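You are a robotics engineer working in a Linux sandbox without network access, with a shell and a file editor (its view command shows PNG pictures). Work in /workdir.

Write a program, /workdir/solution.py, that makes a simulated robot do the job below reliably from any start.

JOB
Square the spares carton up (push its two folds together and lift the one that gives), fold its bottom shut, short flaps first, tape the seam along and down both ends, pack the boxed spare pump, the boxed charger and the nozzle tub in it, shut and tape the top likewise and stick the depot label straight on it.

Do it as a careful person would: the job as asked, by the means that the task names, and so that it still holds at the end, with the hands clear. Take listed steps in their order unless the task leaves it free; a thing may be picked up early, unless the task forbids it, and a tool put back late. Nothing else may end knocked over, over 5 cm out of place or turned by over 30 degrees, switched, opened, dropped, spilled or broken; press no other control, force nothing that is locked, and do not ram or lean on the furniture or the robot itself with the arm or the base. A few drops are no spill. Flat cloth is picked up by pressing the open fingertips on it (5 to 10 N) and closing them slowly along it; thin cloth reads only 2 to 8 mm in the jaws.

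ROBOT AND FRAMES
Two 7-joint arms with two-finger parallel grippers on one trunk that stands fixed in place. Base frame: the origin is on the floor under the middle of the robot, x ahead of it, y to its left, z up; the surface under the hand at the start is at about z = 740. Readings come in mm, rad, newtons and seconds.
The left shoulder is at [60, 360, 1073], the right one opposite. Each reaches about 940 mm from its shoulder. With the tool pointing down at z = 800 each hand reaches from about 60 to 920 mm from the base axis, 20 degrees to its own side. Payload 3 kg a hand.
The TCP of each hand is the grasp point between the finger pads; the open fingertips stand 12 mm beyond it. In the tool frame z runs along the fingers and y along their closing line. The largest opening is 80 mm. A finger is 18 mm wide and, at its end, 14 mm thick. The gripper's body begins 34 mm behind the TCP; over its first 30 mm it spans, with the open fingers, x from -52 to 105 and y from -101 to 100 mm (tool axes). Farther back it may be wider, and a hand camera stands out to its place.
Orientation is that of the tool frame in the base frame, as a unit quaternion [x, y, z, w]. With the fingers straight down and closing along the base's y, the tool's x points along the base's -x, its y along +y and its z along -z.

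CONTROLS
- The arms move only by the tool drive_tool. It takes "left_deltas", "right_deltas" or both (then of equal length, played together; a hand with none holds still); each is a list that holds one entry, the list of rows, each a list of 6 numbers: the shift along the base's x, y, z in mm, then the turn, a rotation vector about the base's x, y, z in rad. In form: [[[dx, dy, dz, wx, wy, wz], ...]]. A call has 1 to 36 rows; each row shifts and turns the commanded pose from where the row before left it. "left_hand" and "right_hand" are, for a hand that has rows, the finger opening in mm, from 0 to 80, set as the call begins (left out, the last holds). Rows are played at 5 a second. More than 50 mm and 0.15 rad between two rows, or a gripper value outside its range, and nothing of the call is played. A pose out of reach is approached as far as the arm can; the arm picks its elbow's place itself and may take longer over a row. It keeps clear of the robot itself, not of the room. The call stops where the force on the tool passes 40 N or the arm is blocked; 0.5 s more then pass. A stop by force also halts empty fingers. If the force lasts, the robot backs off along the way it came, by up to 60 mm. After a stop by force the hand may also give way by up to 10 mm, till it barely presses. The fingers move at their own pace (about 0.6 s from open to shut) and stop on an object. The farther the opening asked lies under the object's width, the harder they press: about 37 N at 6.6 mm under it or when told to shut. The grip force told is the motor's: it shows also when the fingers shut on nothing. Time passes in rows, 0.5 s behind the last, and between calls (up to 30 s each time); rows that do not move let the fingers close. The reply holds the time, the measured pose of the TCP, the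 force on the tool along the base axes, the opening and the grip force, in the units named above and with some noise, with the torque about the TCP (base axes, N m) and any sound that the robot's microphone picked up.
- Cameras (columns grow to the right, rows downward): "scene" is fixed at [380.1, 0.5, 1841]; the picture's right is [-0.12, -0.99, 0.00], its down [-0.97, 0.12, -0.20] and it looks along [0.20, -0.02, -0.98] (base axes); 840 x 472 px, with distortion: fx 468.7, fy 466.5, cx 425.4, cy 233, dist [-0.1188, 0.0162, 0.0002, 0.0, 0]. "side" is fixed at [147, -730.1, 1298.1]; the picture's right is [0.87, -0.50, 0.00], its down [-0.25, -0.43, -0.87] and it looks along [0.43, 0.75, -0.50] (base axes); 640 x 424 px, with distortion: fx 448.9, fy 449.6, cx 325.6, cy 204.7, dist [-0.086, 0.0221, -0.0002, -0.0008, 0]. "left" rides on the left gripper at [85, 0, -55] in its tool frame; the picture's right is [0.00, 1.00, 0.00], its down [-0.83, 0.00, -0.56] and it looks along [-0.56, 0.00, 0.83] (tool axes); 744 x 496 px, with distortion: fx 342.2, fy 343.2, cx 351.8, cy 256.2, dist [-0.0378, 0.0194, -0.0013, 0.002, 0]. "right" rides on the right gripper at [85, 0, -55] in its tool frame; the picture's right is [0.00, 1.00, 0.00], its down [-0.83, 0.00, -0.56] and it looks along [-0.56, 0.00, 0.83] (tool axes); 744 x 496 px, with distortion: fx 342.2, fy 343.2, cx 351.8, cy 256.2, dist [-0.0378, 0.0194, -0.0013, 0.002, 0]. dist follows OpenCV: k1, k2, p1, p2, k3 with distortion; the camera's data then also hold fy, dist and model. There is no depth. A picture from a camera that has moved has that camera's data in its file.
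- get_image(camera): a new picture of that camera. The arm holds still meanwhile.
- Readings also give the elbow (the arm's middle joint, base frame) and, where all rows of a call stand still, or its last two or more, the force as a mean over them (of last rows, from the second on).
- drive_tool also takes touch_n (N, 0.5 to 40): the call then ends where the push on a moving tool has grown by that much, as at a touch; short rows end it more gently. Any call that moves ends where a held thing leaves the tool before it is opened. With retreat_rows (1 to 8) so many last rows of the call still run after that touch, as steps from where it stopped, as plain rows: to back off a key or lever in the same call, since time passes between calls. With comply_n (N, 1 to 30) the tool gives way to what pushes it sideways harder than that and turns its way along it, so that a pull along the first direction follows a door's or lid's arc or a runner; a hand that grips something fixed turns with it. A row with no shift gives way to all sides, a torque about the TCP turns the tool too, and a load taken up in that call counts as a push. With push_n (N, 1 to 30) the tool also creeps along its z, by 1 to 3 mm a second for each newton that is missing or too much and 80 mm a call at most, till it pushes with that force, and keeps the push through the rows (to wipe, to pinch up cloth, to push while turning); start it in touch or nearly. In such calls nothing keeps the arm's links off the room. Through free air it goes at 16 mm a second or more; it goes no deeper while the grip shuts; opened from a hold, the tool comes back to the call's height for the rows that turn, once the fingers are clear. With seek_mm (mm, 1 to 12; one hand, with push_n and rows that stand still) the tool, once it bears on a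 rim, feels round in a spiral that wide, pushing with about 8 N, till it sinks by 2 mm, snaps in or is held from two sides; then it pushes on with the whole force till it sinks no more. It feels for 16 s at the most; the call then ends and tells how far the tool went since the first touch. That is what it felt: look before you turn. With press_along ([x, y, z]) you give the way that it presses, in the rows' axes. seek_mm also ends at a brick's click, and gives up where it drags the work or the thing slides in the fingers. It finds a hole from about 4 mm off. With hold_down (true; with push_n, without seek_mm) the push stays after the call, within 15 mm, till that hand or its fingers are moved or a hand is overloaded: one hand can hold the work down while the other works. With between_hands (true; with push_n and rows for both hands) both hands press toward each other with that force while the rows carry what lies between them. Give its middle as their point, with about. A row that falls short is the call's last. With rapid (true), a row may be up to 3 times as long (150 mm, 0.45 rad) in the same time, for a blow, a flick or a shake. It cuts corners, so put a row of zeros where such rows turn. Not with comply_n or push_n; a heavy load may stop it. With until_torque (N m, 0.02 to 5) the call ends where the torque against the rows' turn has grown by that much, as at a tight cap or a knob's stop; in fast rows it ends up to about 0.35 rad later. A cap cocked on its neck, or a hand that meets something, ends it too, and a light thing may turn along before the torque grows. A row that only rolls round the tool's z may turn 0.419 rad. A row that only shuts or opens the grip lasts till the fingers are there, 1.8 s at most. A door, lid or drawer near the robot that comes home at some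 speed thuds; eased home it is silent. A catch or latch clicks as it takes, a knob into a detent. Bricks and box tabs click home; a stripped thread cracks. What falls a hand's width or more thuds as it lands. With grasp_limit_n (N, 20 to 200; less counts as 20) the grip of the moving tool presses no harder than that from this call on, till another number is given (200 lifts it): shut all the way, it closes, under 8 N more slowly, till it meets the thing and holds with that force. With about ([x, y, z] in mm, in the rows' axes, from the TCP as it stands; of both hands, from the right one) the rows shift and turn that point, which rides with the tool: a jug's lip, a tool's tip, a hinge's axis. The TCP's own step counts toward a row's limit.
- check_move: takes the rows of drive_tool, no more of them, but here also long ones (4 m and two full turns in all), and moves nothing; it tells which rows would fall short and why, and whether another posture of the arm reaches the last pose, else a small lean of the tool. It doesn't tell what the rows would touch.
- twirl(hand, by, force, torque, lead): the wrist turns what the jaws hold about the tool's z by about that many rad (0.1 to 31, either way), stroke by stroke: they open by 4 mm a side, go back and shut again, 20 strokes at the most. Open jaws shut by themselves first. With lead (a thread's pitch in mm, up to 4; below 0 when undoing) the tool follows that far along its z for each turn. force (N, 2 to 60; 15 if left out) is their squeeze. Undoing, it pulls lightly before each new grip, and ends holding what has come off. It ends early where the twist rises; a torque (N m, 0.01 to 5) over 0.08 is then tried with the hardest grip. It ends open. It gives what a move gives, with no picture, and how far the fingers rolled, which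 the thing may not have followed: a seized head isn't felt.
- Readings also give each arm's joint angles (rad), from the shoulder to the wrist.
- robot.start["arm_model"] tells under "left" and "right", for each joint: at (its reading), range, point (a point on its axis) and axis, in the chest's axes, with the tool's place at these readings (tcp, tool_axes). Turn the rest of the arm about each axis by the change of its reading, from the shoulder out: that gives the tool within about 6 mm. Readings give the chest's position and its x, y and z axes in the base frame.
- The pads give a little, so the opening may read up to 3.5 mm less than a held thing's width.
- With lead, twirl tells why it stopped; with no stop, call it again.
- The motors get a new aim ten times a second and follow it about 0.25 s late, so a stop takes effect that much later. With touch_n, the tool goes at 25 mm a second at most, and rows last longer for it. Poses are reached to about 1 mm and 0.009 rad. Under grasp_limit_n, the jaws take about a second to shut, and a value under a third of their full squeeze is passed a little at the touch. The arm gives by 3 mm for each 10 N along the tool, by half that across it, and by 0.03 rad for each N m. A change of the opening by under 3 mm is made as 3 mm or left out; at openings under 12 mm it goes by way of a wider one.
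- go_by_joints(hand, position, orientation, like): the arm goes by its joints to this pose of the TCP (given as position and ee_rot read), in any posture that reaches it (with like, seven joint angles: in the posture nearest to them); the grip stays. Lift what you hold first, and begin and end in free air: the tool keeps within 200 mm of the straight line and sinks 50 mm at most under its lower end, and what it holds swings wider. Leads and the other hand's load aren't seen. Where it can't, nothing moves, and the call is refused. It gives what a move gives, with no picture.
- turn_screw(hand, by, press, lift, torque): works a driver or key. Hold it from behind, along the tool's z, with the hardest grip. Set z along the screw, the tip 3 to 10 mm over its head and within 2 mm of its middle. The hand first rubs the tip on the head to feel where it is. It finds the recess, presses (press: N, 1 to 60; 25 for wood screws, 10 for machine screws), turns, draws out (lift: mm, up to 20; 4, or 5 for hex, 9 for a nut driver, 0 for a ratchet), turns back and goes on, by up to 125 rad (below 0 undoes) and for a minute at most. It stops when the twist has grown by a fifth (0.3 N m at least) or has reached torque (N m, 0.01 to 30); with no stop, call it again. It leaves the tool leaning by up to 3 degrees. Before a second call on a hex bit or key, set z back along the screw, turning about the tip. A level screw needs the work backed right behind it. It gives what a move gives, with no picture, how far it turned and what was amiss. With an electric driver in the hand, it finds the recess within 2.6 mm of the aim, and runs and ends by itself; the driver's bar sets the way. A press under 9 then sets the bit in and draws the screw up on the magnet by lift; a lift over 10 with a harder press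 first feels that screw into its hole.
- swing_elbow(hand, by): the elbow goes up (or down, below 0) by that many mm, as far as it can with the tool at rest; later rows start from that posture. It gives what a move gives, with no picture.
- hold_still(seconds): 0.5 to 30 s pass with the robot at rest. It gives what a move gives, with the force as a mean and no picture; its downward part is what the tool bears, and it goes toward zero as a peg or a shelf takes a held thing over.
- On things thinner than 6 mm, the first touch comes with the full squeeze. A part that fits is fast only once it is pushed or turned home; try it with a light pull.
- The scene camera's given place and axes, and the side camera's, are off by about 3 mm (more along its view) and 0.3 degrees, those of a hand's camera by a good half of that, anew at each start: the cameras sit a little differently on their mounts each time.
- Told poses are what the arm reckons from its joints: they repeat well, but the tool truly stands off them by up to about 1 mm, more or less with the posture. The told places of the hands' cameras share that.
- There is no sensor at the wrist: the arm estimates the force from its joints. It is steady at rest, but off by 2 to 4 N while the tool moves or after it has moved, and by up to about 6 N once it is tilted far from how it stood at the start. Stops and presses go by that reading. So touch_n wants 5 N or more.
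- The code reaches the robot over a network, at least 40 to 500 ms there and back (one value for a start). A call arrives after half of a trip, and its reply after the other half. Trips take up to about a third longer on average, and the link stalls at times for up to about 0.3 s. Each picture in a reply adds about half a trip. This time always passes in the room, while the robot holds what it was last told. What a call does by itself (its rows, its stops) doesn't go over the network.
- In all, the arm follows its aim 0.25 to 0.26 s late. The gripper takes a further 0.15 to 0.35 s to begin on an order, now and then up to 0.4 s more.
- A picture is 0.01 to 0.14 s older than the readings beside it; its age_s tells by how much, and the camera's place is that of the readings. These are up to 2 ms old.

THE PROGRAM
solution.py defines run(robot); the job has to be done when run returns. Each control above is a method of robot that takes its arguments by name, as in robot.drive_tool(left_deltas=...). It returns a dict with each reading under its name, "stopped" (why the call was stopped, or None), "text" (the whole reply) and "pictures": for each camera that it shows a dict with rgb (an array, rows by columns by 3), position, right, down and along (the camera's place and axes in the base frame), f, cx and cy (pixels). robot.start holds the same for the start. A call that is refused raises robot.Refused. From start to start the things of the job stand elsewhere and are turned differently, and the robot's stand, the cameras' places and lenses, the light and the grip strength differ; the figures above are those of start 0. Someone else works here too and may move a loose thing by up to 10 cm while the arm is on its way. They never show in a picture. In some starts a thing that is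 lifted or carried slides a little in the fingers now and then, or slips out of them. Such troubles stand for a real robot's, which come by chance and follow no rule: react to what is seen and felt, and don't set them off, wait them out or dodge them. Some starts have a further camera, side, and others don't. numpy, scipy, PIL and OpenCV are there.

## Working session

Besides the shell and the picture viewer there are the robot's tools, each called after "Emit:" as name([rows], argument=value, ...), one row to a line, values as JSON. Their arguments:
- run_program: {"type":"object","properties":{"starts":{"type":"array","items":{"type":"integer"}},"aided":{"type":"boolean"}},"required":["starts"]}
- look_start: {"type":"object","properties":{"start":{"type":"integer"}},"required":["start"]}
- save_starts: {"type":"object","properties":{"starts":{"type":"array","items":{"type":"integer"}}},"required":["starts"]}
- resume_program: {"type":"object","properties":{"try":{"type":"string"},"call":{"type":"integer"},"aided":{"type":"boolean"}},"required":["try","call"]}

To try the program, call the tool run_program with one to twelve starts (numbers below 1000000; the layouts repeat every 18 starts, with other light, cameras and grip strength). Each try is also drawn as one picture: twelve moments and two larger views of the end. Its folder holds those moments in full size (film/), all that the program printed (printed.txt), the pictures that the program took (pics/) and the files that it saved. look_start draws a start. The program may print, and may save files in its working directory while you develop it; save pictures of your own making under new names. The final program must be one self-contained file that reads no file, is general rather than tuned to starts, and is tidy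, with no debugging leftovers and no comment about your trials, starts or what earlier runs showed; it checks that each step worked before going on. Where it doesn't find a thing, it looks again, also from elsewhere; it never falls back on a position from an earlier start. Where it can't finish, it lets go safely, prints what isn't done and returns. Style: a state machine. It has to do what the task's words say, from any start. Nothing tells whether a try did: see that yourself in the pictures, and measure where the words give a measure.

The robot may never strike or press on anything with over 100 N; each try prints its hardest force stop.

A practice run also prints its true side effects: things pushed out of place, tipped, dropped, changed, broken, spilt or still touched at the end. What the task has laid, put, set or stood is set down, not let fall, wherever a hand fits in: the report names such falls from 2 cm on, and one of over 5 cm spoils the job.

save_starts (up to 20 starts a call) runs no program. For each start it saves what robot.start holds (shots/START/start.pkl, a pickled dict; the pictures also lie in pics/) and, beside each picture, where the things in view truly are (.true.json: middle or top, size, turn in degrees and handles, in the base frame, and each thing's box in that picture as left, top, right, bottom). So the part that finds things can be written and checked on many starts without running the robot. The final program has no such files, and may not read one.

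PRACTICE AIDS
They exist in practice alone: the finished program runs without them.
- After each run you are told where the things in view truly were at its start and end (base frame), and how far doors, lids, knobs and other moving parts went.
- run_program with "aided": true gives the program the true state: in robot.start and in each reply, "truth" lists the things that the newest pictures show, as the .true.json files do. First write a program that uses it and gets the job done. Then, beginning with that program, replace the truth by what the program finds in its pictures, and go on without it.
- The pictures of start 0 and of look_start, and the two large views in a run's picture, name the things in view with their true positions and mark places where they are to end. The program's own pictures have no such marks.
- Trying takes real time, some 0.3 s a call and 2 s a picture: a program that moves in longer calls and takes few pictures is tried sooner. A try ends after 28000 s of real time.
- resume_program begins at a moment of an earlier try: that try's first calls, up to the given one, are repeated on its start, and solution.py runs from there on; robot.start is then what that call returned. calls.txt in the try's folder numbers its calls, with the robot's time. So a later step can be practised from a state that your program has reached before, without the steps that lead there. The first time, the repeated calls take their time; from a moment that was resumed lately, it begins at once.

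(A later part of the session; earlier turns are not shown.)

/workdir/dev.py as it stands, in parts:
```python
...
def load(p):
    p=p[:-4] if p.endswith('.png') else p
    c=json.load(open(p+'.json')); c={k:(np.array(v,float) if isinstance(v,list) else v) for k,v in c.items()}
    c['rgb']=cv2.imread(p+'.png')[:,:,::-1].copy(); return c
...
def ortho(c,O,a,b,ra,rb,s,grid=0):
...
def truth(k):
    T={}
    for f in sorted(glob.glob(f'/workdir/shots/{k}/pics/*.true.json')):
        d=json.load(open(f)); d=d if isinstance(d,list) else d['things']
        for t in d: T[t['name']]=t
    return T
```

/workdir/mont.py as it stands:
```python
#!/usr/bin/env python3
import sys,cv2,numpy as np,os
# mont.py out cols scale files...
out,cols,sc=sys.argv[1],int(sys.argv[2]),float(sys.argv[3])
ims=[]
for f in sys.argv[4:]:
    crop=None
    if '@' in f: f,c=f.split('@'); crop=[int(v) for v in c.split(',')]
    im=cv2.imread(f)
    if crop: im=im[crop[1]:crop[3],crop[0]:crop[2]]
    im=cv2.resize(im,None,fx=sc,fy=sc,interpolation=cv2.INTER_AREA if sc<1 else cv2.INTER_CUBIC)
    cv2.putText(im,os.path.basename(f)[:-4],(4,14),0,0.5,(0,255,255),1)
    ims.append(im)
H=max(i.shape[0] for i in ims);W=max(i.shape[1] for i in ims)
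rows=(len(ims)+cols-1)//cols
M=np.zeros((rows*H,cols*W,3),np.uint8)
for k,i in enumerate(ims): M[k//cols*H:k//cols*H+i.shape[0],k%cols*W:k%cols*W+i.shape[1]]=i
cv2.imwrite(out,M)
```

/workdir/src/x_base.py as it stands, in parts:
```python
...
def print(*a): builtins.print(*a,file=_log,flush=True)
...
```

Emit:
run_program(starts=[18,19,20,21,22,23,24,25,26], aided=true)

```text
start 18: the program ran to its end; ended at 14 s after 15 calls; force stops 0; side effects: none; picture: runs/046_start18/film.png
truly, at the start (base frame, mm): spares carton middle [527.0, -31.0, 742.0], turned -82.0 degrees; boxed spare pump middle [510.0, 163.0, 763.0], turned -160.0 degrees; spares carton inside top [483.0, -37.0, 828.0], turned -82.0 degrees; boxed charger middle [476.0, 336.0, 759.0], turned 66.0 degrees; nozzle tub middle [757.0, -254.0, 759.0], turned -135.0 degrees; depot label middle [693.0, 227.0, 815.0], turned -57.0 degrees; spares carton back top flap middle [642.0, -187.0, 752.0], turned to 0.0 degrees (shut 90.0, open 0.0); spares carton left wall middle [522.0, 4.0, 749.0], turned to 2.0 degrees (shut 90.0, open 0.0); label feeder middle [714.0, 241.0, 777.0], turned -57.0 degrees; spares carton right top flap middle [643.0, -222.0, 745.0], turned to -0.0 degrees (shut 90.0, open 0.0); spares carton left bottom flap middle [433.0, -8.0, 749.0], turned to 0.0 degrees (shut 90.0, open 0.0); spares carton left top flap middle [611.0, 16.0, 749.0], turned to 0.0 degrees (shut 90.0, open 0.0); spares carton back wall middle [549.0, -199.0, 752.0], turned to 178.0 degrees (shut 90.0, open 0.0); spares carton right wall middle [554.0, -234.0, 745.0], turned to 2.0 degrees (shut 90.0, open 0.0); spares carton front bottom flap middle [434.0, -44.0, 742.0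], turned to 0.0 degrees (shut 90.0, open 0.0); spares carton front top flap middle [620.0, -19.0, 742.0], turned to 0.0 degrees (shut 90.0, open 0.0)
truly, at the end (base frame, mm): spares carton middle [527.0, -31.0, 742.0], turned -82.0 degrees; boxed spare pump middle [510.0, 163.0, 763.0], turned -160.0 degrees; spares carton inside top [483.0, -37.0, 828.0], turned -82.0 degrees; boxed charger middle [476.0, 336.0, 759.0], turned 66.0 degrees; nozzle tub middle [757.0, -254.0, 759.0], turned -135.0 degrees; depot label middle [693.0, 227.0, 815.0], turned -57.0 degrees; label feeder middle [714.0, 241.0, 777.0], turned -57.0 degrees; spares carton back wall middle [549.0, -199.0, 752.0], turned to 178.0 degrees (shut 90.0, open 0.0); spares carton back bottom flap middle [456.0, -212.0, 752.0], turned to 0.0 degrees (shut 90.0, open 0.0); spares carton right wall middle [554.0, -234.0, 745.0], turned to 2.0 degrees (shut 90.0, open 0.0); spares carton right bottom flap middle [465.0, -246.0, 745.0], turned to -0.0 degrees (shut 90.0, open 0.0); spares carton back top flap middle [642.0, -187.0, 752.0], turned to 0.0 degrees (shut 90.0, open 0.0); spares carton right top flap middle [643.0, -222.0, 745.0], turned to -0.0 degrees (shut 90.0, open 0.0); label roll middle [908.0, 355.0, 778.0], turned -91.0 degrees; spares carton left top flap middle [611.0, 16.0, 749.0], turned to 0.0 degrees (shut 90.0, open 0.0); spares carton front bottom flap middle [434.0, -44.0, 742.0], turned to 0.0 degrees (shut 90.0, open 0.0)
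truly, parts that move: spares carton back top flap turns from 90 (shut) to 0 (open) degrees: 0 at the start, 0 to 0 on the way, 0 at the end; spares carton left wall turns from 90 (shut) to 0 (open) degrees: 2 at the start, 2 to 2 on the way, 2 at the end; spares carton right top flap turns from 90 (shut) to 0 (open) degrees: -0 at the start, -0 to -0 on the way, -0 at the end; spares carton left bottom flap turns from 90 (shut) to 0 (open) degrees: 0 at the start, 0 to 0 on the way, 0 at the end; spares carton left top flap turns from 90 (shut) to 0 (open) degrees: 0 at the start, 0 to 0 on the way, 0 at the end; spares carton back wall turns from 90 (shut) to 0 (open) degrees: 178 at the start, 178 to 178 on the way, 178 at the end; spares carton right wall turns from 90 (shut) to 0 (open) degrees: 2 at the start, 2 to 2 on the way, 2 at the end; spares carton front bottom flap turns from 90 (shut) to 0 (open) degrees: 0 at the start, 0 to 0 on the way, 0 at the end

start 19: the program ran to its end; ended at 24 s after 15 calls; force stops 0; side effects: none; picture: runs/046_start19/film.png
truly, at the start (base frame, mm): spares carton middle [561.0, -194.0, 742.0], turned -91.0 degrees; boxed spare pump middle [461.0, 113.0, 763.0], turned -61.0 degrees; spares carton inside top [516.0, -193.0, 828.0], turned -91.0 degrees; boxed charger middle [592.0, 45.0, 759.0], turned -126.0 degrees; nozzle tub middle [777.0, -110.0, 759.0], turned 144.0 degrees; depot label middle [770.0, 47.0, 815.0], turned -66.0 degrees; spares carton back bottom flap middle [464.0, -362.0, 752.0], turned to 0.0 degrees (shut 90.0, open 0.0); label feeder middle [793.0, 57.0, 777.0], turned -66.0 degrees; spares carton right bottom flap middle [468.0, -398.0, 745.0], turned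 to -0.0 degrees (shut 90.0, open 0.0); spares carton back wall middle [558.0, -364.0, 752.0], turned to 178.0 degrees (shut 90.0, open 0.0); spares carton front bottom flap middle [467.0, -192.0, 742.0], turned to 0.0 degrees (shut 90.0, open 0.0); spares carton right wall middle [557.0, -399.0, 745.0], turned to 2.0 degrees (shut 90.0, open 0.0); spares carton left bottom flap middle [471.0, -157.0, 749.0], turned to 0.0 degrees (shut 90.0, open 0.0); spares carton left wall middle [561.0, -159.0, 749.0], turned to 2.0 degrees (shut 90.0, open 0.0); spares carton back top flap middle [652.0, -365.0, 752.0], turned to 0.0 degrees (shut 90.0, open 0.0); spares carton right top flap middle [647.0, -400.0, 745.0], turned to -0.0 degrees (shut 90.0, open 0.0)
truly, at the end (base frame, mm): spares carton middle [561.0, -194.0, 742.0], turned -91.0 degrees; boxed spare pump middle [461.0, 113.0, 763.0], turned -61.0 degrees; spares carton inside top [516.0, -193.0, 828.0], turned -91.0 degrees; boxed charger middle [592.0, 45.0, 759.0], turned -126.0 degrees; nozzle tub middle [777.0, -110.0, 759.0], turned 144.0 degrees; depot label middle [770.0, 47.0, 815.0], turned -66.0 degrees; label feeder middle [793.0, 57.0, 777.0], turned -66.0 degrees; spares carton back wall middle [558.0, -364.0, 752.0], turned to 178.0 degrees (shut 90.0, open 0.0); spares carton right wall middle [557.0, -399.0, 745.0], turned to 2.0 degrees (shut 90.0, open 0.0); spares carton back top flap middle [652.0, -365.0, 752.0], turned to 0.0 degrees (shut 90.0, open 0.0); spares carton back bottom flap middle [464.0, -362.0, 752.0], turned to 0.0 degrees (shut 90.0, open 0.0); spares carton right top flap middle [647.0, -400.0, 745.0], turned to -0.0 degrees (shut 90.0, open 0.0); spares carton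 right bottom flap middle [468.0, -398.0, 745.0], turned to -0.0 degrees (shut 90.0, open 0.0); spares carton left top flap middle [651.0, -160.0, 749.0], turned to 0.0 degrees (shut 90.0, open 0.0); spares carton front top flap middle [654.0, -195.0, 742.0], turned to 0.0 degrees (shut 90.0, open 0.0); spares carton left wall middle [561.0, -159.0, 749.0], turned to 2.0 degrees (shut 90.0, open 0.0)
truly, parts that move: spares carton back bottom flap turns from 90 (shut) to 0 (open) degrees: 0 at the start, 0 to 0 on the way, 0 at the end; spares carton right bottom flap turns from 90 (shut) to 0 (open) degrees: -0 at the start, -0 to -0 on the way, -0 at the end; spares carton back wall turns from 90 (shut) to 0 (open) degrees: 178 at the start, 178 to 178 on the way, 178 at the end; spares carton front bottom flap turns from 90 (shut) to 0 (open) degrees: 0 at the start, 0 to 0 on the way, 0 at the end; spares carton right wall turns from 90 (shut) to 0 (open) degrees: 2 at the start, 2 to 2 on the way, 2 at the end; spares carton left bottom flap turns from 90 (shut) to 0 (open) degrees: 0 at the start, 0 to 0 on the way, 0 at the end; spares carton left wall turns from 90 (shut) to 0 (open) degrees: 2 at the start, 2 to 2 on the way, 2 at the end; spares carton back top flap turns from 90 (shut) to 0 (open) degrees: 0 at the start, 0 to 0 on the way, 0 at the end

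start 20: the program ran to its end; ended at 16 s after 15 calls; force stops 0; side effects: none; picture: runs/046_start20/film.png
truly, at the start (base frame, mm): spares carton middle [610.0, -65.0, 742.0], turned -90.0 degrees; boxed spare pump middle [562.0, 158.0, 763.0], turned -128.0 degrees; spares carton inside top [565.0, -65.0, 828.0], turned -90.0 degrees; boxed charger middle [599.0, 303.0, 759.0], turned -70.0 degrees; nozzle tub middle [787.0, -53.0, 759.0], turned 13.0 degrees; depot label middle [740.0, 185.0, 815.0], turned -90.0 degrees; spares carton back wall middle [610.0, -235.0, 752.0], turned to 178.0 degrees (shut 90.0, open 0.0); spares carton back top flap middle [704.0, -235.0, 752.0], turned to 0.0 degrees (shut 90.0, open 0.0); spares carton back bottom flap middle [516.0, -235.0, 752.0], turned to 0.0 degrees (shut 90.0, open 0.0); spares carton right bottom flap middle [520.0, -270.0, 745.0], turned to -0.0 degrees (shut 90.0, open 0.0); spares carton left wall middle [610.0, -30.0, 749.0], turned to 2.0 degrees (shut 90.0, open 0.0); spares carton front top flap middle [704.0, -65.0, 742.0], turned to 0.0 degrees (shut 90.0, open 0.0); spares carton front bottom flap middle [516.0, -65.0, 742.0], turned to 0.0 degrees (shut 90.0, open 0.0); spares carton left top flap middle [700.0, -30.0, 749.0], turned to 0.0 degrees (shut 90.0, open 0.0); spares carton left bottom flap middle [520.0, -30.0, 749.0], turned to 0.0 degrees (shut 90.0, open 0.0); label feeder middle [766.0, 185.0, 777.0], turned -90.0 degrees
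truly, at the end (base frame, mm): spares carton middle [610.0, -65.0, 742.0], turned -90.0 degrees; boxed spare pump middle [562.0, 158.0, 763.0], turned -128.0 degrees; spares carton inside top [565.0, -65.0, 828.0], turned -90.0 degrees; boxed charger middle [599.0, 303.0, 759.0], turned -70.0 degrees; nozzle tub middle [787.0, -53.0, 759.0], turned 13.0 degrees; depot label middle [740.0, 185.0, 815.0], turned -90.0 degrees; label feeder middle [766.0, 185.0, 777.0], turned -90.0 degrees; spares carton back wall middle [610.0, -235.0, 752.0], turned to 178.0 degrees (shut 90.0, open 0.0); spares carton back top flap middle [704.0, -235.0, 752.0], turned to 0.0 degrees (shut 90.0, open 0.0); spares carton back bottom flap middle [516.0, -235.0, 752.0], turned to 0.0 degrees (shut 90.0, open 0.0); spares carton right bottom flap middle [520.0, -270.0, 745.0], turned to -0.0 degrees (shut 90.0, open 0.0); spares carton left top flap middle [700.0, -30.0, 749.0], turned to 0.0 degrees (shut 90.0, open 0.0); spares carton left wall middle [610.0, -30.0, 749.0], turned to 2.0 degrees (shut 90.0, open 0.0); spares carton front top flap middle [704.0, -65.0, 742.0], turned to 0.0 degrees (shut 90.0, open 0.0); spares carton front bottom flap middle [516.0, -65.0, 742.0], turned to 0.0 degrees (shut 90.0, open 0.0); spares carton left bottom flap middle [520.0, -30.0, 749.0], turned to 0.0 degrees (shut 90.0, open 0.0)
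truly, parts that move: spares carton back wall turns from 90 (shut) to 0 (open) degrees: 178 at the start, 178 to 178 on the way, 178 at the end; spares carton back top flap turns from 90 (shut) to 0 (open) degrees: 0 at the start, 0 to 0 on the way, 0 at the end; spares carton back bottom flap turns from 90 (shut) to 0 (open) degrees: 0 at the start, 0 to 0 on the way, 0 at the end; spares carton right bottom flap turns from 90 (shut) to 0 (open) degrees: -0 at the start, -0 to -0 on the way, -0 at the end; spares carton left wall turns from 90 (shut) to 0 (open) degrees: 2 at the start, 2 to 2 on the way, 2 at the end; spares carton front top flap turns from 90 (shut) to 0 (open) degrees: 0 at the start, 0 to 0 on the way, 0 at the end; spares carton front bottom flap turns from 90 (shut) to 0 (open) degrees: 0 at the start, 0 to 0 on the way, 0 at the end; spares carton left top flap turns from 90 (shut) to 0 (open) degrees: 0 at the start, 0 to 0 on the way, 0 at the end

start 21: the program ran to its end; ended at 17 s after 15 calls; force stops 0; side effects: none; picture: runs/046_start21/film.png
truly, at the start (base frame, mm): spares carton middle [579.0, -118.0, 742.0], turned -64.0 degrees; boxed spare pump middle [487.0, 131.0, 763.0], turned -142.0 degrees; spares carton inside top [539.0, -138.0, 828.0], turned -64.0 degrees; boxed charger middle [709.0, 242.0, 759.0], turned -141.0 degrees; nozzle tub middle [833.0, -87.0, 759.0], turned -158.0 degrees; depot label middle [745.0, 87.0, 815.0], turned -75.0 degrees; spares carton back wall middle [655.0, -270.0, 752.0], turned to 178.0 degrees (shut 90.0, open 0.0); spares carton back bottom flap middle [571.0, -312.0, 752.0], turned to 0.0 degrees (shut 90.0, open 0.0); spares carton right bottom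 flap middle [590.0, -342.0, 745.0], turned to -0.0 degrees (shut 90.0, open 0.0); spares carton back top flap middle [739.0, -229.0, 752.0], turned to 0.0 degrees (shut 90.0, open 0.0); label feeder middle [770.0, 94.0, 777.0], turned -75.0 degrees; spares carton front bottom flap middle [495.0, -160.0, 742.0], turned to 0.0 degrees (shut 90.0, open 0.0); red tape gun middle [700.0, -512.0, 769.0], turned 32.0 degrees; spares carton left wall middle [564.0, -87.0, 749.0], turned to 2.0 degrees (shut 90.0, open 0.0); spares carton left bottom flap middle [483.0, -127.0, 749.0], turned to 0.0 degrees (shut 90.0, open 0.0); spares carton front top flap middle [663.0, -76.0, 742.0], turned to 0.0 degrees (shut 90.0, open 0.0)
truly, at the end (base frame, mm): spares carton middle [579.0, -118.0, 742.0], turned -64.0 degrees; boxed spare pump middle [487.0, 131.0, 763.0], turned -142.0 degrees; spares carton inside top [539.0, -138.0, 828.0], turned -64.0 degrees; boxed charger middle [709.0, 242.0, 759.0], turned -141.0 degrees; nozzle tub middle [833.0, -87.0, 759.0], turned -158.0 degrees; depot label middle [745.0, 87.0, 815.0], turned -75.0 degrees; label feeder middle [770.0, 94.0, 777.0], turned -75.0 degrees; spares carton back bottom flap middle [571.0, -312.0, 752.0], turned to 0.0 degrees (shut 90.0, open 0.0); spares carton left top flap middle [644.0, -47.0, 749.0], turned to 0.0 degrees (shut 90.0, open 0.0); spares carton back wall middle [655.0, -270.0, 752.0], turned to 178.0 degrees (shut 90.0, open 0.0); spares carton right bottom flap middle [590.0, -342.0, 745.0], turned to -0.0 degrees (shut 90.0, open 0.0); spares carton front top flap middle [663.0, -76.0, 742.0], turned to 0.0 degrees (shut 90.0, open 0.0); spares carton front bottom flap middle [495.0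, -160.0, 742.0], turned to 0.0 degrees (shut 90.0, open 0.0); spares carton back top flap middle [739.0, -229.0, 752.0], turned to 0.0 degrees (shut 90.0, open 0.0); spares carton left bottom flap middle [483.0, -127.0, 749.0], turned to 0.0 degrees (shut 90.0, open 0.0); spares carton left wall middle [564.0, -87.0, 749.0], turned to 2.0 degrees (shut 90.0, open 0.0)
truly, parts that move: spares carton back wall turns from 90 (shut) to 0 (open) degrees: 178 at the start, 178 to 178 on the way, 178 at the end; spares carton back bottom flap turns from 90 (shut) to 0 (open) degrees: 0 at the start, 0 to 0 on the way, 0 at the end; spares carton right bottom flap turns from 90 (shut) to 0 (open) degrees: -0 at the start, -0 to -0 on the way, -0 at the end; spares carton back top flap turns from 90 (shut) to 0 (open) degrees: 0 at the start, 0 to 0 on the way, 0 at the end; spares carton front bottom flap turns from 90 (shut) to 0 (open) degrees: 0 at the start, 0 to 0 on the way, 0 at the end; spares carton left wall turns from 90 (shut) to 0 (open) degrees: 2 at the start, 2 to 2 on the way, 2 at the end; spares carton left bottom flap turns from 90 (shut) to 0 (open) degrees: 0 at the start, 0 to 0 on the way, 0 at the end; spares carton front top flap turns from 90 (shut) to 0 (open) degrees: 0 at the start, 0 to 0 on the way, 0 at the end

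start 22: the program ran to its end; ended at 15 s after 15 calls; force stops 0; side effects: none; picture: runs/046_start22/film.png
truly, at the start (base frame, mm): boxed spare pump middle [473.0, 117.0, 763.0], turned 123.0 degrees; spares carton inside top [464.0, -147.0, 828.0], turned -64.0 degrees; boxed charger middle [464.0, 274.0, 759.0], turned -158.0 degrees; nozzle tub middle [723.0, -50.0, 759.0], turned -28.0 degrees; depot label middle [653.0, 165.0, 815.0], turned -109.0 degrees; label feeder middle [678.0, 157.0, 777.0], turned -109.0 degrees; spares carton back wall middle [580.0, -279.0, 752.0], turned to 178.0 degrees (shut 90.0, open 0.0); spares carton right wall middle [596.0, -310.0, 745.0], turned to 2.0 degrees (shut 90.0, open 0.0); spares carton back top flap middle [664.0, -237.0, 752.0], turned to 0.0 degrees (shut 90.0, open 0.0); spares carton back bottom flap middle [496.0, -321.0, 752.0], turned to 0.0 degrees (shut 90.0, open 0.0); spares carton right top flap middle [676.0, -270.0, 745.0], turned to -0.0 degrees (shut 90.0, open 0.0); spares carton right bottom flap middle [515.0, -350.0, 745.0], turned to -0.0 degrees (shut 90.0, open 0.0); label roll middle [908.0, 305.0, 778.0], turned -91.0 degrees; spares carton front top flap middle [588.0, -85.0, 742.0], turned to 0.0 degrees (shut 90.0, open 0.0); spares carton front bottom flap middle [420.0, -169.0, 742.0], turned to 0.0 degrees (shut 90.0, open 0.0); spares carton left wall middle [489.0, -95.0, 749.0], turned to 2.0 degrees (shut 90.0, open 0.0)
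truly, at the end (base frame, mm): spares carton middle [504.0, -127.0, 742.0], turned -64.0 degrees; boxed spare pump middle [473.0, 117.0, 763.0], turned 123.0 degrees; spares carton inside top [464.0, -147.0, 828.0], turned -64.0 degrees; boxed charger middle [464.0, 274.0, 759.0], turned -158.0 degrees; nozzle tub middle [723.0, -50.0, 759.0], turned -28.0 degrees; depot label middle [653.0, 165.0, 815.0], turned -109.0 degrees; label feeder middle [678.0, 157.0, 777.0], turned -109.0 degrees; spares carton back bottom flap middle [496.0, -321.0, 752.0], turned to 0.0 degrees (shut 90.0, open 0.0); spares carton back wall middle [580.0, -279.0, 752.0], turned to 178.0 degrees (shut 90.0, open 0.0); spares carton right bottom flap middle [515.0, -350.0, 745.0], turned to -0.0 degrees (shut 90.0, open 0.0); spares carton right wall middle [596.0, -310.0, 745.0], turned to 2.0 degrees (shut 90.0, open 0.0); spares carton front bottom flap middle [420.0, -169.0, 742.0], turned to 0.0 degrees (shut 90.0, open 0.0); spares carton back top flap middle [664.0, -237.0, 752.0], turned to 0.0 degrees (shut 90.0, open 0.0); spares carton left bottom flap middle [408.0, -135.0, 749.0], turned to 0.0 degrees (shut 90.0, open 0.0); spares carton right top flap middle [676.0, -270.0, 745.0], turned to -0.0 degrees (shut 90.0, open 0.0); spares carton left wall middle [489.0, -95.0, 749.0], turned to 2.0 degrees (shut 90.0, open 0.0)
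truly, parts that move: spares carton back wall turns from 90 (shut) to 0 (open) degrees: 178 at the start, 178 to 178 on the way, 178 at the end; spares carton right wall turns from 90 (shut) to 0 (open) degrees: 2 at the start, 2 to 2 on the way, 2 at the end; spares carton back top flap turns from 90 (shut) to 0 (open) degrees: 0 at the start, 0 to 0 on the way, 0 at the end; spares carton back bottom flap turns from 90 (shut) to 0 (open) degrees: 0 at the start, 0 to 0 on the way, 0 at the end; spares carton right top flap turns from 90 (shut) to 0 (open) degrees: -0 at the start, -0 to -0 on the way, -0 at the end; spares carton right bottom flap turns from 90 (shut) to 0 (open) degrees: -0 at the start, -0 to -0 on the way, -0 at the end; spares carton front top flap turns from 90 (shut) to 0 (open) degrees: 0 at the start, 0 to 0 on the way, 0 at the end; spares carton front bottom flap turns from 90 (shut) to 0 (open) degrees: 0 at the start, 0 to 0 on the way, 0 at the end

start 23: the program crashed; ended at 3 s after 4 calls; force stops 0; side effects: none; picture: runs/046_start23/film.png
truly, at the start (base frame, mm): spares carton middle [588.0, -165.0, 742.0], turned -84.0 degrees; boxed spare pump middle [594.0, 57.0, 763.0], turned 169.0 degrees; spares carton inside top [544.0, -170.0, 828.0], turned -84.0 degrees; boxed charger middle [563.0, 164.0, 759.0], turned -2.0 degrees; nozzle tub middle [813.0, -372.0, 759.0], turned -23.0 degrees; depot label middle [784.0, 44.0, 815.0], turned -68.0 degrees; spares carton back bottom flap middle [513.0, -344.0, 752.0], turned to 0.0 degrees (shut 90.0, open 0.0); spares carton right bottom flap middle [520.0, -378.0, 745.0], turned to -0.0 degrees (shut 90.0, open 0.0); spares carton back wall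 middle [606.0, -334.0, 752.0], turned to 178.0 degrees (shut 90.0, open 0.0); spares carton right wall middle [610.0, -369.0, 745.0], turned to 2.0 degrees (shut 90.0, open 0.0); spares carton front bottom flap middle [495.0, -175.0, 742.0], turned to 0.0 degrees (shut 90.0, open 0.0); spares carton left bottom flap middle [495.0, -140.0, 749.0], turned to 0.0 degrees (shut 90.0, open 0.0); spares carton back top flap middle [699.0, -324.0, 752.0], turned to 0.0 degrees (shut 90.0, open 0.0); spares carton left wall middle [584.0, -130.0, 749.0], turned to 2.0 degrees (shut 90.0, open 0.0); spares carton right top flap middle [699.0, -359.0, 745.0], turned to -0.0 degrees (shut 90.0, open 0.0); label feeder middle [808.0, 54.0, 777.0], turned -68.0 degrees
truly, at the end (base frame, mm): spares carton middle [588.0, -165.0, 742.0], turned -84.0 degrees; boxed spare pump middle [594.0, 57.0, 763.0], turned 169.0 degrees; spares carton inside top [544.0, -170.0, 828.0], turned -84.0 degrees; boxed charger middle [563.0, 164.0, 759.0], turned -2.0 degrees; nozzle tub middle [813.0, -372.0, 759.0], turned -23.0 degrees; depot label middle [784.0, 44.0, 815.0], turned -68.0 degrees; spares carton back wall middle [606.0, -334.0, 752.0], turned to 178.0 degrees (shut 90.0, open 0.0); spares carton right wall middle [610.0, -369.0, 745.0], turned to 2.0 degrees (shut 90.0, open 0.0); spares carton back top flap middle [699.0, -324.0, 752.0], turned to 0.0 degrees (shut 90.0, open 0.0); spares carton back bottom flap middle [513.0, -344.0, 752.0], turned to 0.0 degrees (shut 90.0, open 0.0); spares carton right top flap middle [699.0, -359.0, 745.0], turned to -0.0 degrees (shut 90.0, open 0.0); spares carton right bottom flap middle [520.0, -378.0, 745.0], turned to -0.0 degrees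 (shut 90.0, open 0.0); label feeder middle [808.0, 54.0, 777.0], turned -68.0 degrees
truly, parts that move: spares carton back bottom flap turns from 90 (shut) to 0 (open) degrees: 0 at the start, 0 to 0 on the way, 0 at the end; spares carton right bottom flap turns from 90 (shut) to 0 (open) degrees: -0 at the start, -0 to -0 on the way, -0 at the end; spares carton back wall turns from 90 (shut) to 0 (open) degrees: 178 at the start, 178 to 178 on the way, 178 at the end; spares carton right wall turns from 90 (shut) to 0 (open) degrees: 2 at the start, 2 to 2 on the way, 2 at the end; spares carton front bottom flap turns from 90 (shut) to 0 (open) degrees: 0 at the start, 0 to 0 on the way, 0 at the end; spares carton left bottom flap turns from 90 (shut) to 0 (open) degrees: 0 at the start, 0 to 0 on the way, 0 at the end; spares carton back top flap turns from 90 (shut) to 0 (open) degrees: 0 at the start, 0 to 0 on the way, 0 at the end; spares carton left wall turns from 90 (shut) to 0 (open) degrees: 2 at the start, 2 to 2 on the way, 2 at the end
Traceback (most recent call last):
  File "solution.py", line 141, in run
    x.go(left=near('boxed spare pump'),right=near('red tape gun',330),ang=0.08); x.pic('left','right')
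                                             ~~~~^^^^^^^^^^^^^^^^^^^^
  File "solution.py", line 140, in near
    def near(n,d=280): p=c(n); return cam(min(p[0]-50,660),p[1],p[2]+d,R2)
                         ~^^^
  File "solution.py", line 138, in c
    def c(n): return x.T[n]['centre']
                     ~~~^^^
KeyError: 'red tape gun'

start 24: the program ran to its end; ended at 18 s after 15 calls; force stops 0; side effects: none; picture: runs/046_start24/film.png
truly, at the start (base frame, mm): spares carton middle [682.0, -116.0, 742.0], turned -116.0 degrees; boxed spare pump middle [475.0, 37.0, 763.0], turned -11.0 degrees; spares carton inside top [641.0, -97.0, 828.0], turned -116.0 degrees; boxed charger middle [476.0, 232.0, 759.0], turned 160.0 degrees; nozzle tub middle [774.0, -387.0, 759.0], turned -60.0 degrees; depot label middle [626.0, 118.0, 815.0], turned -77.0 degrees; spares carton right bottom flap middle [512.0, -262.0, 745.0], turned to -0.0 degrees (shut 90.0, open 0.0); spares carton back bottom flap middle [523.0, -229.0, 752.0], turned to 0.0 degrees (shut 90.0, open 0.0); spares carton right wall middle [593.0, -301.0, 745.0], turned to 2.0 degrees (shut 90.0, open 0.0); spares carton back wall middle [608.0, -269.0, 752.0], turned to 178.0 degrees (shut 90.0, open 0.0); label feeder middle [651.0, 124.0, 777.0], turned -77.0 degrees; spares carton right top flap middle [674.0, -340.0, 745.0], turned to -0.0 degrees (shut 90.0, open 0.0); spares carton back top flap middle [693.0, -310.0, 752.0], turned to 0.0 degrees (shut 90.0, open 0.0); spares carton front bottom flap middle [597.0, -75.0, 742.0], turned to 0.0 degrees (shut 90.0, open 0.0); red tape gun middle [616.0, -608.0, 769.0], turned -13.0 degrees; spares carton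 left bottom flap middle [616.0, -45.0, 749.0], turned to 0.0 degrees (shut 90.0, open 0.0)
truly, at the end (base frame, mm): spares carton middle [682.0, -116.0, 742.0], turned -116.0 degrees; boxed spare pump middle [475.0, 37.0, 763.0], turned -11.0 degrees; spares carton inside top [641.0, -97.0, 828.0], turned -116.0 degrees; boxed charger middle [476.0, 232.0, 759.0], turned 160.0 degrees; nozzle tub middle [774.0, -387.0, 759.0], turned -60.0 degrees; depot label middle [626.0, 118.0, 815.0], turned -77.0 degrees; label feeder middle [651.0, 124.0, 777.0], turned -77.0 degrees; spares carton back top flap middle [693.0, -310.0, 752.0], turned to 0.0 degrees (shut 90.0, open 0.0); spares carton back wall middle [608.0, -269.0, 752.0], turned to 178.0 degrees (shut 90.0, open 0.0); spares carton left bottom flap middle [616.0, -45.0, 749.0], turned to 0.0 degrees (shut 90.0, open 0.0); spares carton right top flap middle [674.0, -340.0, 745.0], turned to -0.0 degrees (shut 90.0, open 0.0); spares carton right wall middle [593.0, -301.0, 745.0], turned to 2.0 degrees (shut 90.0, open 0.0); spares carton front bottom flap middle [597.0, -75.0, 742.0], turned to 0.0 degrees (shut 90.0, open 0.0); spares carton left wall middle [697.0, -84.0, 749.0], turned to 2.0 degrees (shut 90.0, open 0.0); spares carton front top flap middle [766.0, -157.0, 742.0], turned to 0.0 degrees (shut 90.0, open 0.0); spares carton back bottom flap middle [523.0, -229.0, 752.0], turned to 0.0 degrees (shut 90.0, open 0.0)
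truly, parts that move: spares carton right bottom flap turns from 90 (shut) to 0 (open) degrees: -0 at the start, -0 to -0 on the way, -0 at the end; spares carton back bottom flap turns from 90 (shut) to 0 (open) degrees: 0 at the start, 0 to 0 on the way, 0 at the end; spares carton right wall turns from 90 (shut) to 0 (open) degrees: 2 at the start, 2 to 2 on the way, 2 at the end; spares carton back wall turns from 90 (shut) to 0 (open) degrees: 178 at the start, 178 to 178 on the way, 178 at the end; spares carton right top flap turns from 90 (shut) to 0 (open) degrees: -0 at the start, -0 to -0 on the way, -0 at the end; spares carton back top flap turns from 90 (shut) to 0 (open) degrees: 0 at the start, 0 to 0 on the way, 0 at the end; spares carton front bottom flap turns from 90 (shut) to 0 (open) degrees: 0 at the start, 0 to 0 on the way, 0 at the end; spares carton left bottom flap turns from 90 (shut) to 0 (open) degrees: 0 at the start, 0 to 0 on the way, 0 at the end

start 25: the program ran to its end; ended at 14 s after 15 calls; force stops 0; side effects: none; picture: runs/046_start25/film.png
truly, at the start (base frame, mm): spares carton middle [585.0, -116.0, 742.0], turned -102.0 degrees; boxed spare pump middle [533.0, 88.0, 763.0], turned 69.0 degrees; spares carton inside top [542.0, -106.0, 828.0], turned -102.0 degrees; boxed charger middle [553.0, 234.0, 759.0], turned 150.0 degrees; nozzle tub middle [822.0, -265.0, 759.0], turned 65.0 degrees; depot label middle [712.0, 200.0, 815.0], turned -108.0 degrees; label feeder middle [736.0, 192.0, 777.0], turned -108.0 degrees; spares carton back top flap middle [641.0, -302.0, 752.0], turned to 0.0 degrees (shut 90.0, open 0.0); spares carton back wall middle [549.0, -282.0, 752.0],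 turned to 178.0 degrees (shut 90.0, open 0.0); spares carton back bottom flap middle [458.0, -262.0, 752.0], turned to 0.0 degrees (shut 90.0, open 0.0); spares carton right bottom flap middle [454.0, -297.0, 745.0], turned to -0.0 degrees (shut 90.0, open 0.0); spares carton front top flap middle [677.0, -135.0, 742.0], turned to 0.0 degrees (shut 90.0, open 0.0); spares carton left top flap middle [681.0, -100.0, 749.0], turned to 0.0 degrees (shut 90.0, open 0.0); red tape gun middle [654.0, -548.0, 769.0], turned 16.0 degrees; spares carton left wall middle [593.0, -81.0, 749.0], turned to 2.0 degrees (shut 90.0, open 0.0); spares carton front bottom flap middle [493.0, -96.0, 742.0], turned to 0.0 degrees (shut 90.0, open 0.0)
truly, at the end (base frame, mm): spares carton middle [585.0, -116.0, 742.0], turned -102.0 degrees; boxed spare pump middle [533.0, 88.0, 763.0], turned 69.0 degrees; spares carton inside top [542.0, -106.0, 828.0], turned -102.0 degrees; boxed charger middle [553.0, 234.0, 759.0], turned 150.0 degrees; nozzle tub middle [822.0, -265.0, 759.0], turned 65.0 degrees; depot label middle [712.0, 200.0, 815.0], turned -108.0 degrees; label feeder middle [736.0, 192.0, 777.0], turned -108.0 degrees; spares carton back wall middle [549.0, -282.0, 752.0], turned to 178.0 degrees (shut 90.0, open 0.0); spares carton back top flap middle [641.0, -302.0, 752.0], turned to 0.0 degrees (shut 90.0, open 0.0); spares carton back bottom flap middle [458.0, -262.0, 752.0], turned to 0.0 degrees (shut 90.0, open 0.0); spares carton right bottom flap middle [454.0, -297.0, 745.0], turned to -0.0 degrees (shut 90.0, open 0.0); label roll middle [958.0, 305.0, 778.0], turned -91.0 degrees; spares carton front top flap middle [677.0, -135.0, 742.0], turned to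 0.0 degrees (shut 90.0, open 0.0); spares carton left wall middle [593.0, -81.0, 749.0], turned to 2.0 degrees (shut 90.0, open 0.0); spares carton left top flap middle [681.0, -100.0, 749.0], turned to 0.0 degrees (shut 90.0, open 0.0); spares carton front bottom flap middle [493.0, -96.0, 742.0], turned to 0.0 degrees (shut 90.0, open 0.0)
truly, parts that move: spares carton back top flap turns from 90 (shut) to 0 (open) degrees: 0 at the start, 0 to 0 on the way, 0 at the end; spares carton back wall turns from 90 (shut) to 0 (open) degrees: 178 at the start, 178 to 178 on the way, 178 at the end; spares carton back bottom flap turns from 90 (shut) to 0 (open) degrees: 0 at the start, 0 to 0 on the way, 0 at the end; spares carton right bottom flap turns from 90 (shut) to 0 (open) degrees: -0 at the start, -0 to -0 on the way, -0 at the end; spares carton front top flap turns from 90 (shut) to 0 (open) degrees: 0 at the start, 0 to 0 on the way, 0 at the end; spares carton left top flap turns from 90 (shut) to 0 (open) degrees: 0 at the start, 0 to 0 on the way, 0 at the end; spares carton left wall turns from 90 (shut) to 0 (open) degrees: 2 at the start, 2 to 2 on the way, 2 at the end; spares carton front bottom flap turns from 90 (shut) to 0 (open) degrees: 0 at the start, 0 to 0 on the way, 0 at the end

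start 26: the program ran to its end; ended at 19 s after 15 calls; force stops 0; side effects: none; picture: runs/046_start26/film.png
truly, at the start (base frame, mm): spares carton middle [576.0, -133.0, 742.0], turned -76.0 degrees; boxed spare pump middle [502.0, 95.0, 763.0], turned 134.0 degrees; spares carton inside top [533.0, -144.0, 828.0], turned -76.0 degrees; boxed charger middle [686.0, 117.0, 759.0], turned 119.0 degrees; nozzle tub middle [784.0, -77.0, 759.0], turned -27.0 degrees; depot label middle [828.0, 88.0, 815.0], turned -90.0 degrees; spares carton back bottom flap middle [527.0, -321.0, 752.0], turned to 0.0 degrees (shut 90.0, open 0.0); spares carton right bottom flap middle [540.0, -354.0, 745.0], turned to -0.0 degrees (shut 90.0, open 0.0); spares carton back wall middle [618.0, -298.0, 752.0], turned to 178.0 degrees (shut 90.0, open 0.0); spares carton right wall middle [627.0, -332.0, 745.0], turned to 2.0 degrees (shut 90.0, open 0.0); spares carton back top flap middle [709.0, -274.0, 752.0], turned to 0.0 degrees (shut 90.0, open 0.0); spares carton front bottom flap middle [485.0, -156.0, 742.0], turned to 0.0 degrees (shut 90.0, open 0.0); spares carton left bottom flap middle [480.0, -121.0, 749.0], turned to 0.0 degrees (shut 90.0, open 0.0); spares carton left wall middle [567.0, -99.0, 749.0], turned to 2.0 degrees (shut 90.0, open 0.0); red tape gun middle [670.0, -559.0, 769.0], turned 5.0 degrees; spares carton front top flap middle [667.0, -110.0, 742.0], turned to 0.0 degrees (shut 90.0, open 0.0)
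truly, at the end (base frame, mm): spares carton middle [576.0, -133.0, 742.0], turned -76.0 degrees; boxed spare pump middle [502.0, 95.0, 763.0], turned 134.0 degrees; spares carton inside top [533.0, -144.0, 828.0], turned -76.0 degrees; boxed charger middle [686.0, 117.0, 759.0], turned 119.0 degrees; nozzle tub middle [784.0, -77.0, 759.0], turned -27.0 degrees; depot label middle [828.0, 88.0, 815.0], turned -90.0 degrees; label feeder middle [854.0, 88.0, 777.0], turned -90.0 degrees; spares carton back wall middle [618.0, -298.0, 752.0], turned to 178.0 degrees (shut 90.0, open 0.0); spares carton back bottom flap middle [527.0, -321.0, 752.0], turned to 0.0 degrees (shut 90.0, open 0.0); spares carton right wall middle [627.0, -332.0, 745.0], turned to 2.0 degrees (shut 90.0, open 0.0); spares carton left top flap middle [655.0, -77.0, 749.0], turned to 0.0 degrees (shut 90.0, open 0.0); spares carton right bottom flap middle [540.0, -354.0, 745.0], turned to -0.0 degrees (shut 90.0, open 0.0); spares carton back top flap middle [709.0, -274.0, 752.0], turned to 0.0 degrees (shut 90.0, open 0.0); spares carton front top flap middle [667.0, -110.0, 742.0], turned to 0.0 degrees (shut 90.0, open 0.0); spares carton front bottom flap middle [485.0, -156.0, 742.0], turned to 0.0 degrees (shut 90.0, open 0.0); spares carton left wall middle [567.0, -99.0, 749.0], turned to 2.0 degrees (shut 90.0, open 0.0)
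truly, parts that move: spares carton back bottom flap turns from 90 (shut) to 0 (open) degrees: 0 at the start, 0 to 0 on the way, 0 at the end; spares carton right bottom flap turns from 90 (shut) to 0 (open) degrees: -0 at the start, -0 to -0 on the way, -0 at the end; spares carton back wall turns from 90 (shut) to 0 (open) degrees: 178 at the start, 178 to 178 on the way, 178 at the end; spares carton right wall turns from 90 (shut) to 0 (open) degrees: 2 at the start, 2 to 2 on the way, 2 at the end; spares carton back top flap turns from 90 (shut) to 0 (open) degrees: 0 at the start, 0 to 0 on the way, 0 at the end; spares carton front bottom flap turns from 90 (shut) to 0 (open) degrees: 0 at the start, 0 to 0 on the way, 0 at the end; spares carton left bottom flap turns from 90 (shut) to 0 (open) degrees: 0 at the start, 0 to 0 on the way, 0 at the end; spares carton left wall turns from 90 (shut) to 0 (open) degrees: 2 at the start, 2 to 2 on the way, 2 at the end
```

```bash
cd /workdir && ls runs/046_start18/pics/*.png | xargs -n1 basename | tr '\n' ' '; python3 - <<'E'
import json,glob
for d in sorted(glob.glob('runs/046_*')):
    try: t=json.load(open(d+'/truth.json'))
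    except: continue
    T=t['T']; print(d[-2:],t['grip'],[(n,T[n]['centre'],T[n]['yaw']) for n in ('red tape gun','leaflet') if n in T])
print({n:t.get('size') for n,t in T.items()})
E
python3 mont.py tmp/a.png 3 0.8 $(for s in 18 23 24; do ls runs/046_start$s/pics/*left.png | sed -n 2p; done) $(for s in 18 23 24; do ls runs/046_start$s/pics/*right.png | sed -n 2p; done)
```

```text
000_left.png 000_right.png 000_scene.png 000_side.png 002_left.png 003_right.png 004_scene.png 006_left.png 007_right.png 009_left.png 011_right.png 013_left.png 014_right.png 18 [29.9, 33.4] [('red tape gun', [604.0, -450.0, 769.0], 3.0), ('leaflet', [945.0, -169.0, 873.0], -100.0)]
19 [27.4, 27.8] [('red tape gun', [636.0, -572.0, 769.0], 26.0), ('leaflet', [967.0, -261.0, 873.0], -101.0)]
20 [32.2, 33.4] [('red tape gun', [639.0, -506.0, 769.0], 10.0), ('leaflet', [989.0, -150.0, 873.0], -90.0)]
21 [30.7, 31.2] [('red tape gun', [700.0, -512.0, 769.0], 32.0), ('leaflet', [1026.0, -94.0, 873.0], -87.0)]
22 [32.3, 32.5] [('red tape gun', [610.0, -569.0, 769.0], -9.0), ('leaflet', [961.0, -198.0, 873.0], -97.0)]
24 [28.8, 30.3] [('red tape gun', [616.0, -608.0, 769.0], -13.0), ('leaflet', [963.0, -176.0, 873.0], -99.0)]
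25 [19.7, 20.3] [('red tape gun', [654.0, -548.0, 769.0], 16.0), ('leaflet', [1015.0, -170.0, 873.0], -96.0)]
26 [18.6, 20.0] [('red tape gun', [670.0, -559.0, 769.0], 5.0), ('leaflet', [1031.0, -220.0, 873.0], -91.0)]
{'spares carton': [240.0, 101.0, 4.0], 'boxed spare pump': [110.0, 52.0, 46.0], 'spares carton inside': [228.0, 158.0], 'boxed charger': [92.0, 48.0, 38.0], 'nozzle tub': [49.0, 49.0, 38.0], 'depot label': [76.0, 114.0, 0.0], 'spares carton back bottom flap': None, 'spares carton right bottom flap': None, 'spares carton back wall': None, 'spares carton right wall': None, 'spares carton back top flap': None, 'spares carton front bottom flap': None, 'spares carton left bottom flap': None, 'spares carton left wall': None, 'red tape gun': [307.0, 125.0, 58.0], 'spares carton front top flap': None, 'spares carton left top flap': None, 'label feeder': [120.0, 118.0, 75.0], 'spares carton right top flap': None, 'leaflet': [420.0, 193.0, 265.0]}
```

View /workdir/tmp/a.png

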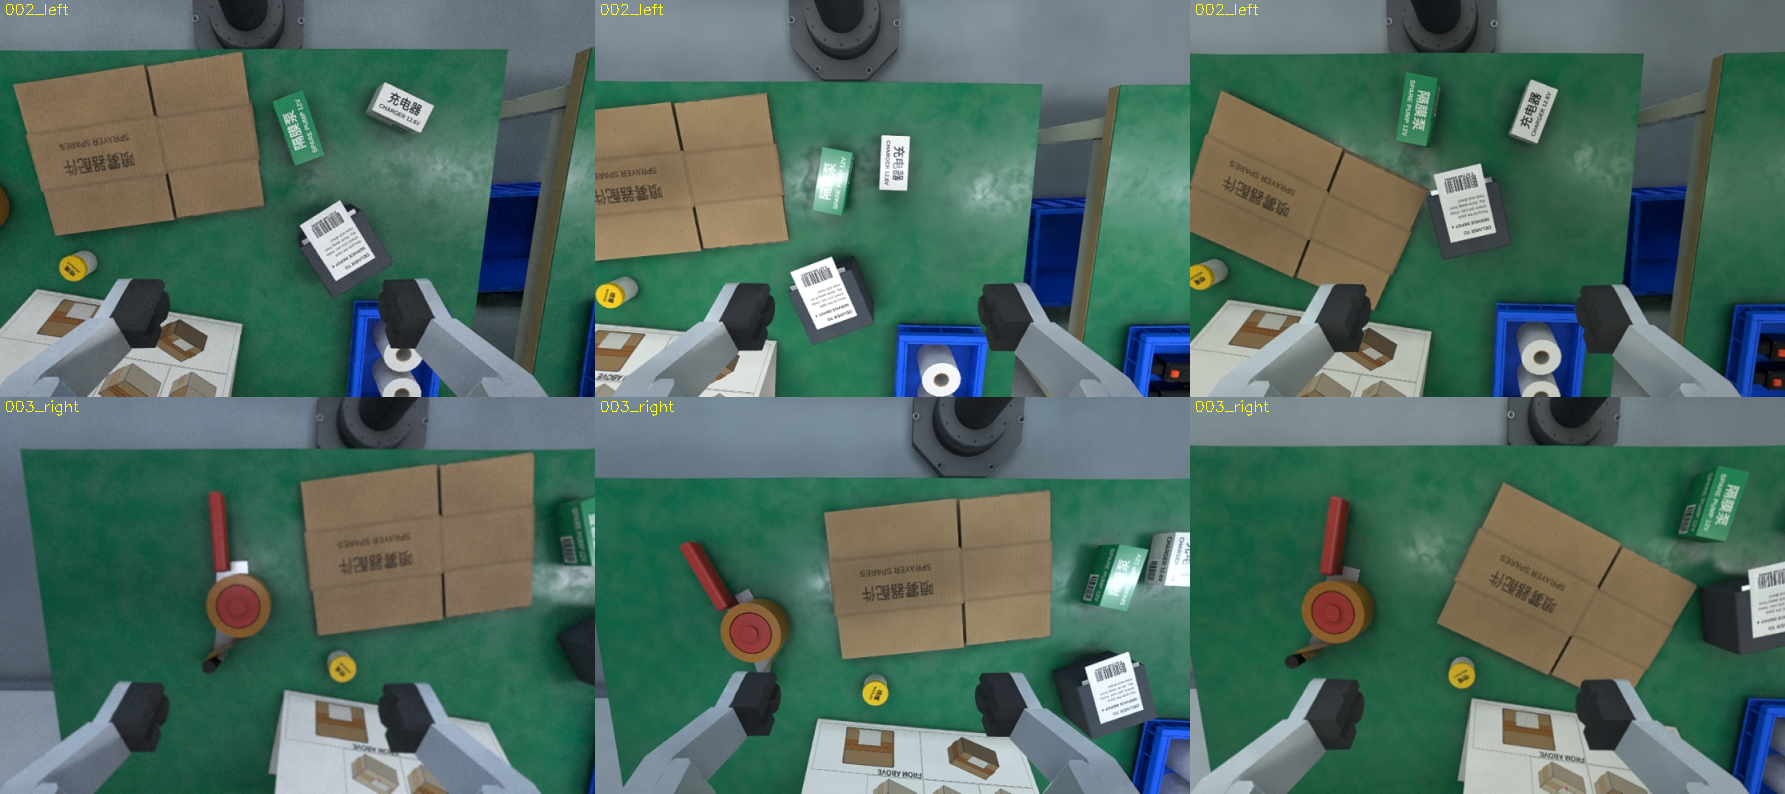

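```bash
cd /workdir && python3 - <<'E'
from dev import *
ims=[]
for s,z in ((20,794),(20,765),(20,744)):
    d=f'runs/046_start{s}'; T=json.load(open(d+'/truth.json'))['T']['red tape gun']
    c=load(sorted(glob.glob(d+'/pics/*right.png'))[2]); a=np.radians(T['yaw'])
    X=np.array([np.cos(a),np.sin(a),0]);Y=np.array([-np.sin(a),np.cos(a),0])
    print((c['position']-T['centre'])@X,(c['position']-T['centre'])@Y)
    ims.append(ortho(c,[*T['centre'][:2],z],X,Y,(-170,180),(-80,80),2.4,20))
c=load('runs/043_start16/pics/255_side.png'); im=cv2.resize(c['rgb'][300:424,230:560,::-1],(840,384),interpolation=cv2.INTER_CUBIC)
cv2.imwrite('tmp/a.png',np.vstack([np.hstack(ims[:2]),np.hstack([ims[2],im])]))
E
```

```text
-48.174463940063646 8.392915112611645
-48.174463940063646 8.392915112611645
-48.174463940063646 8.392915112611645
```

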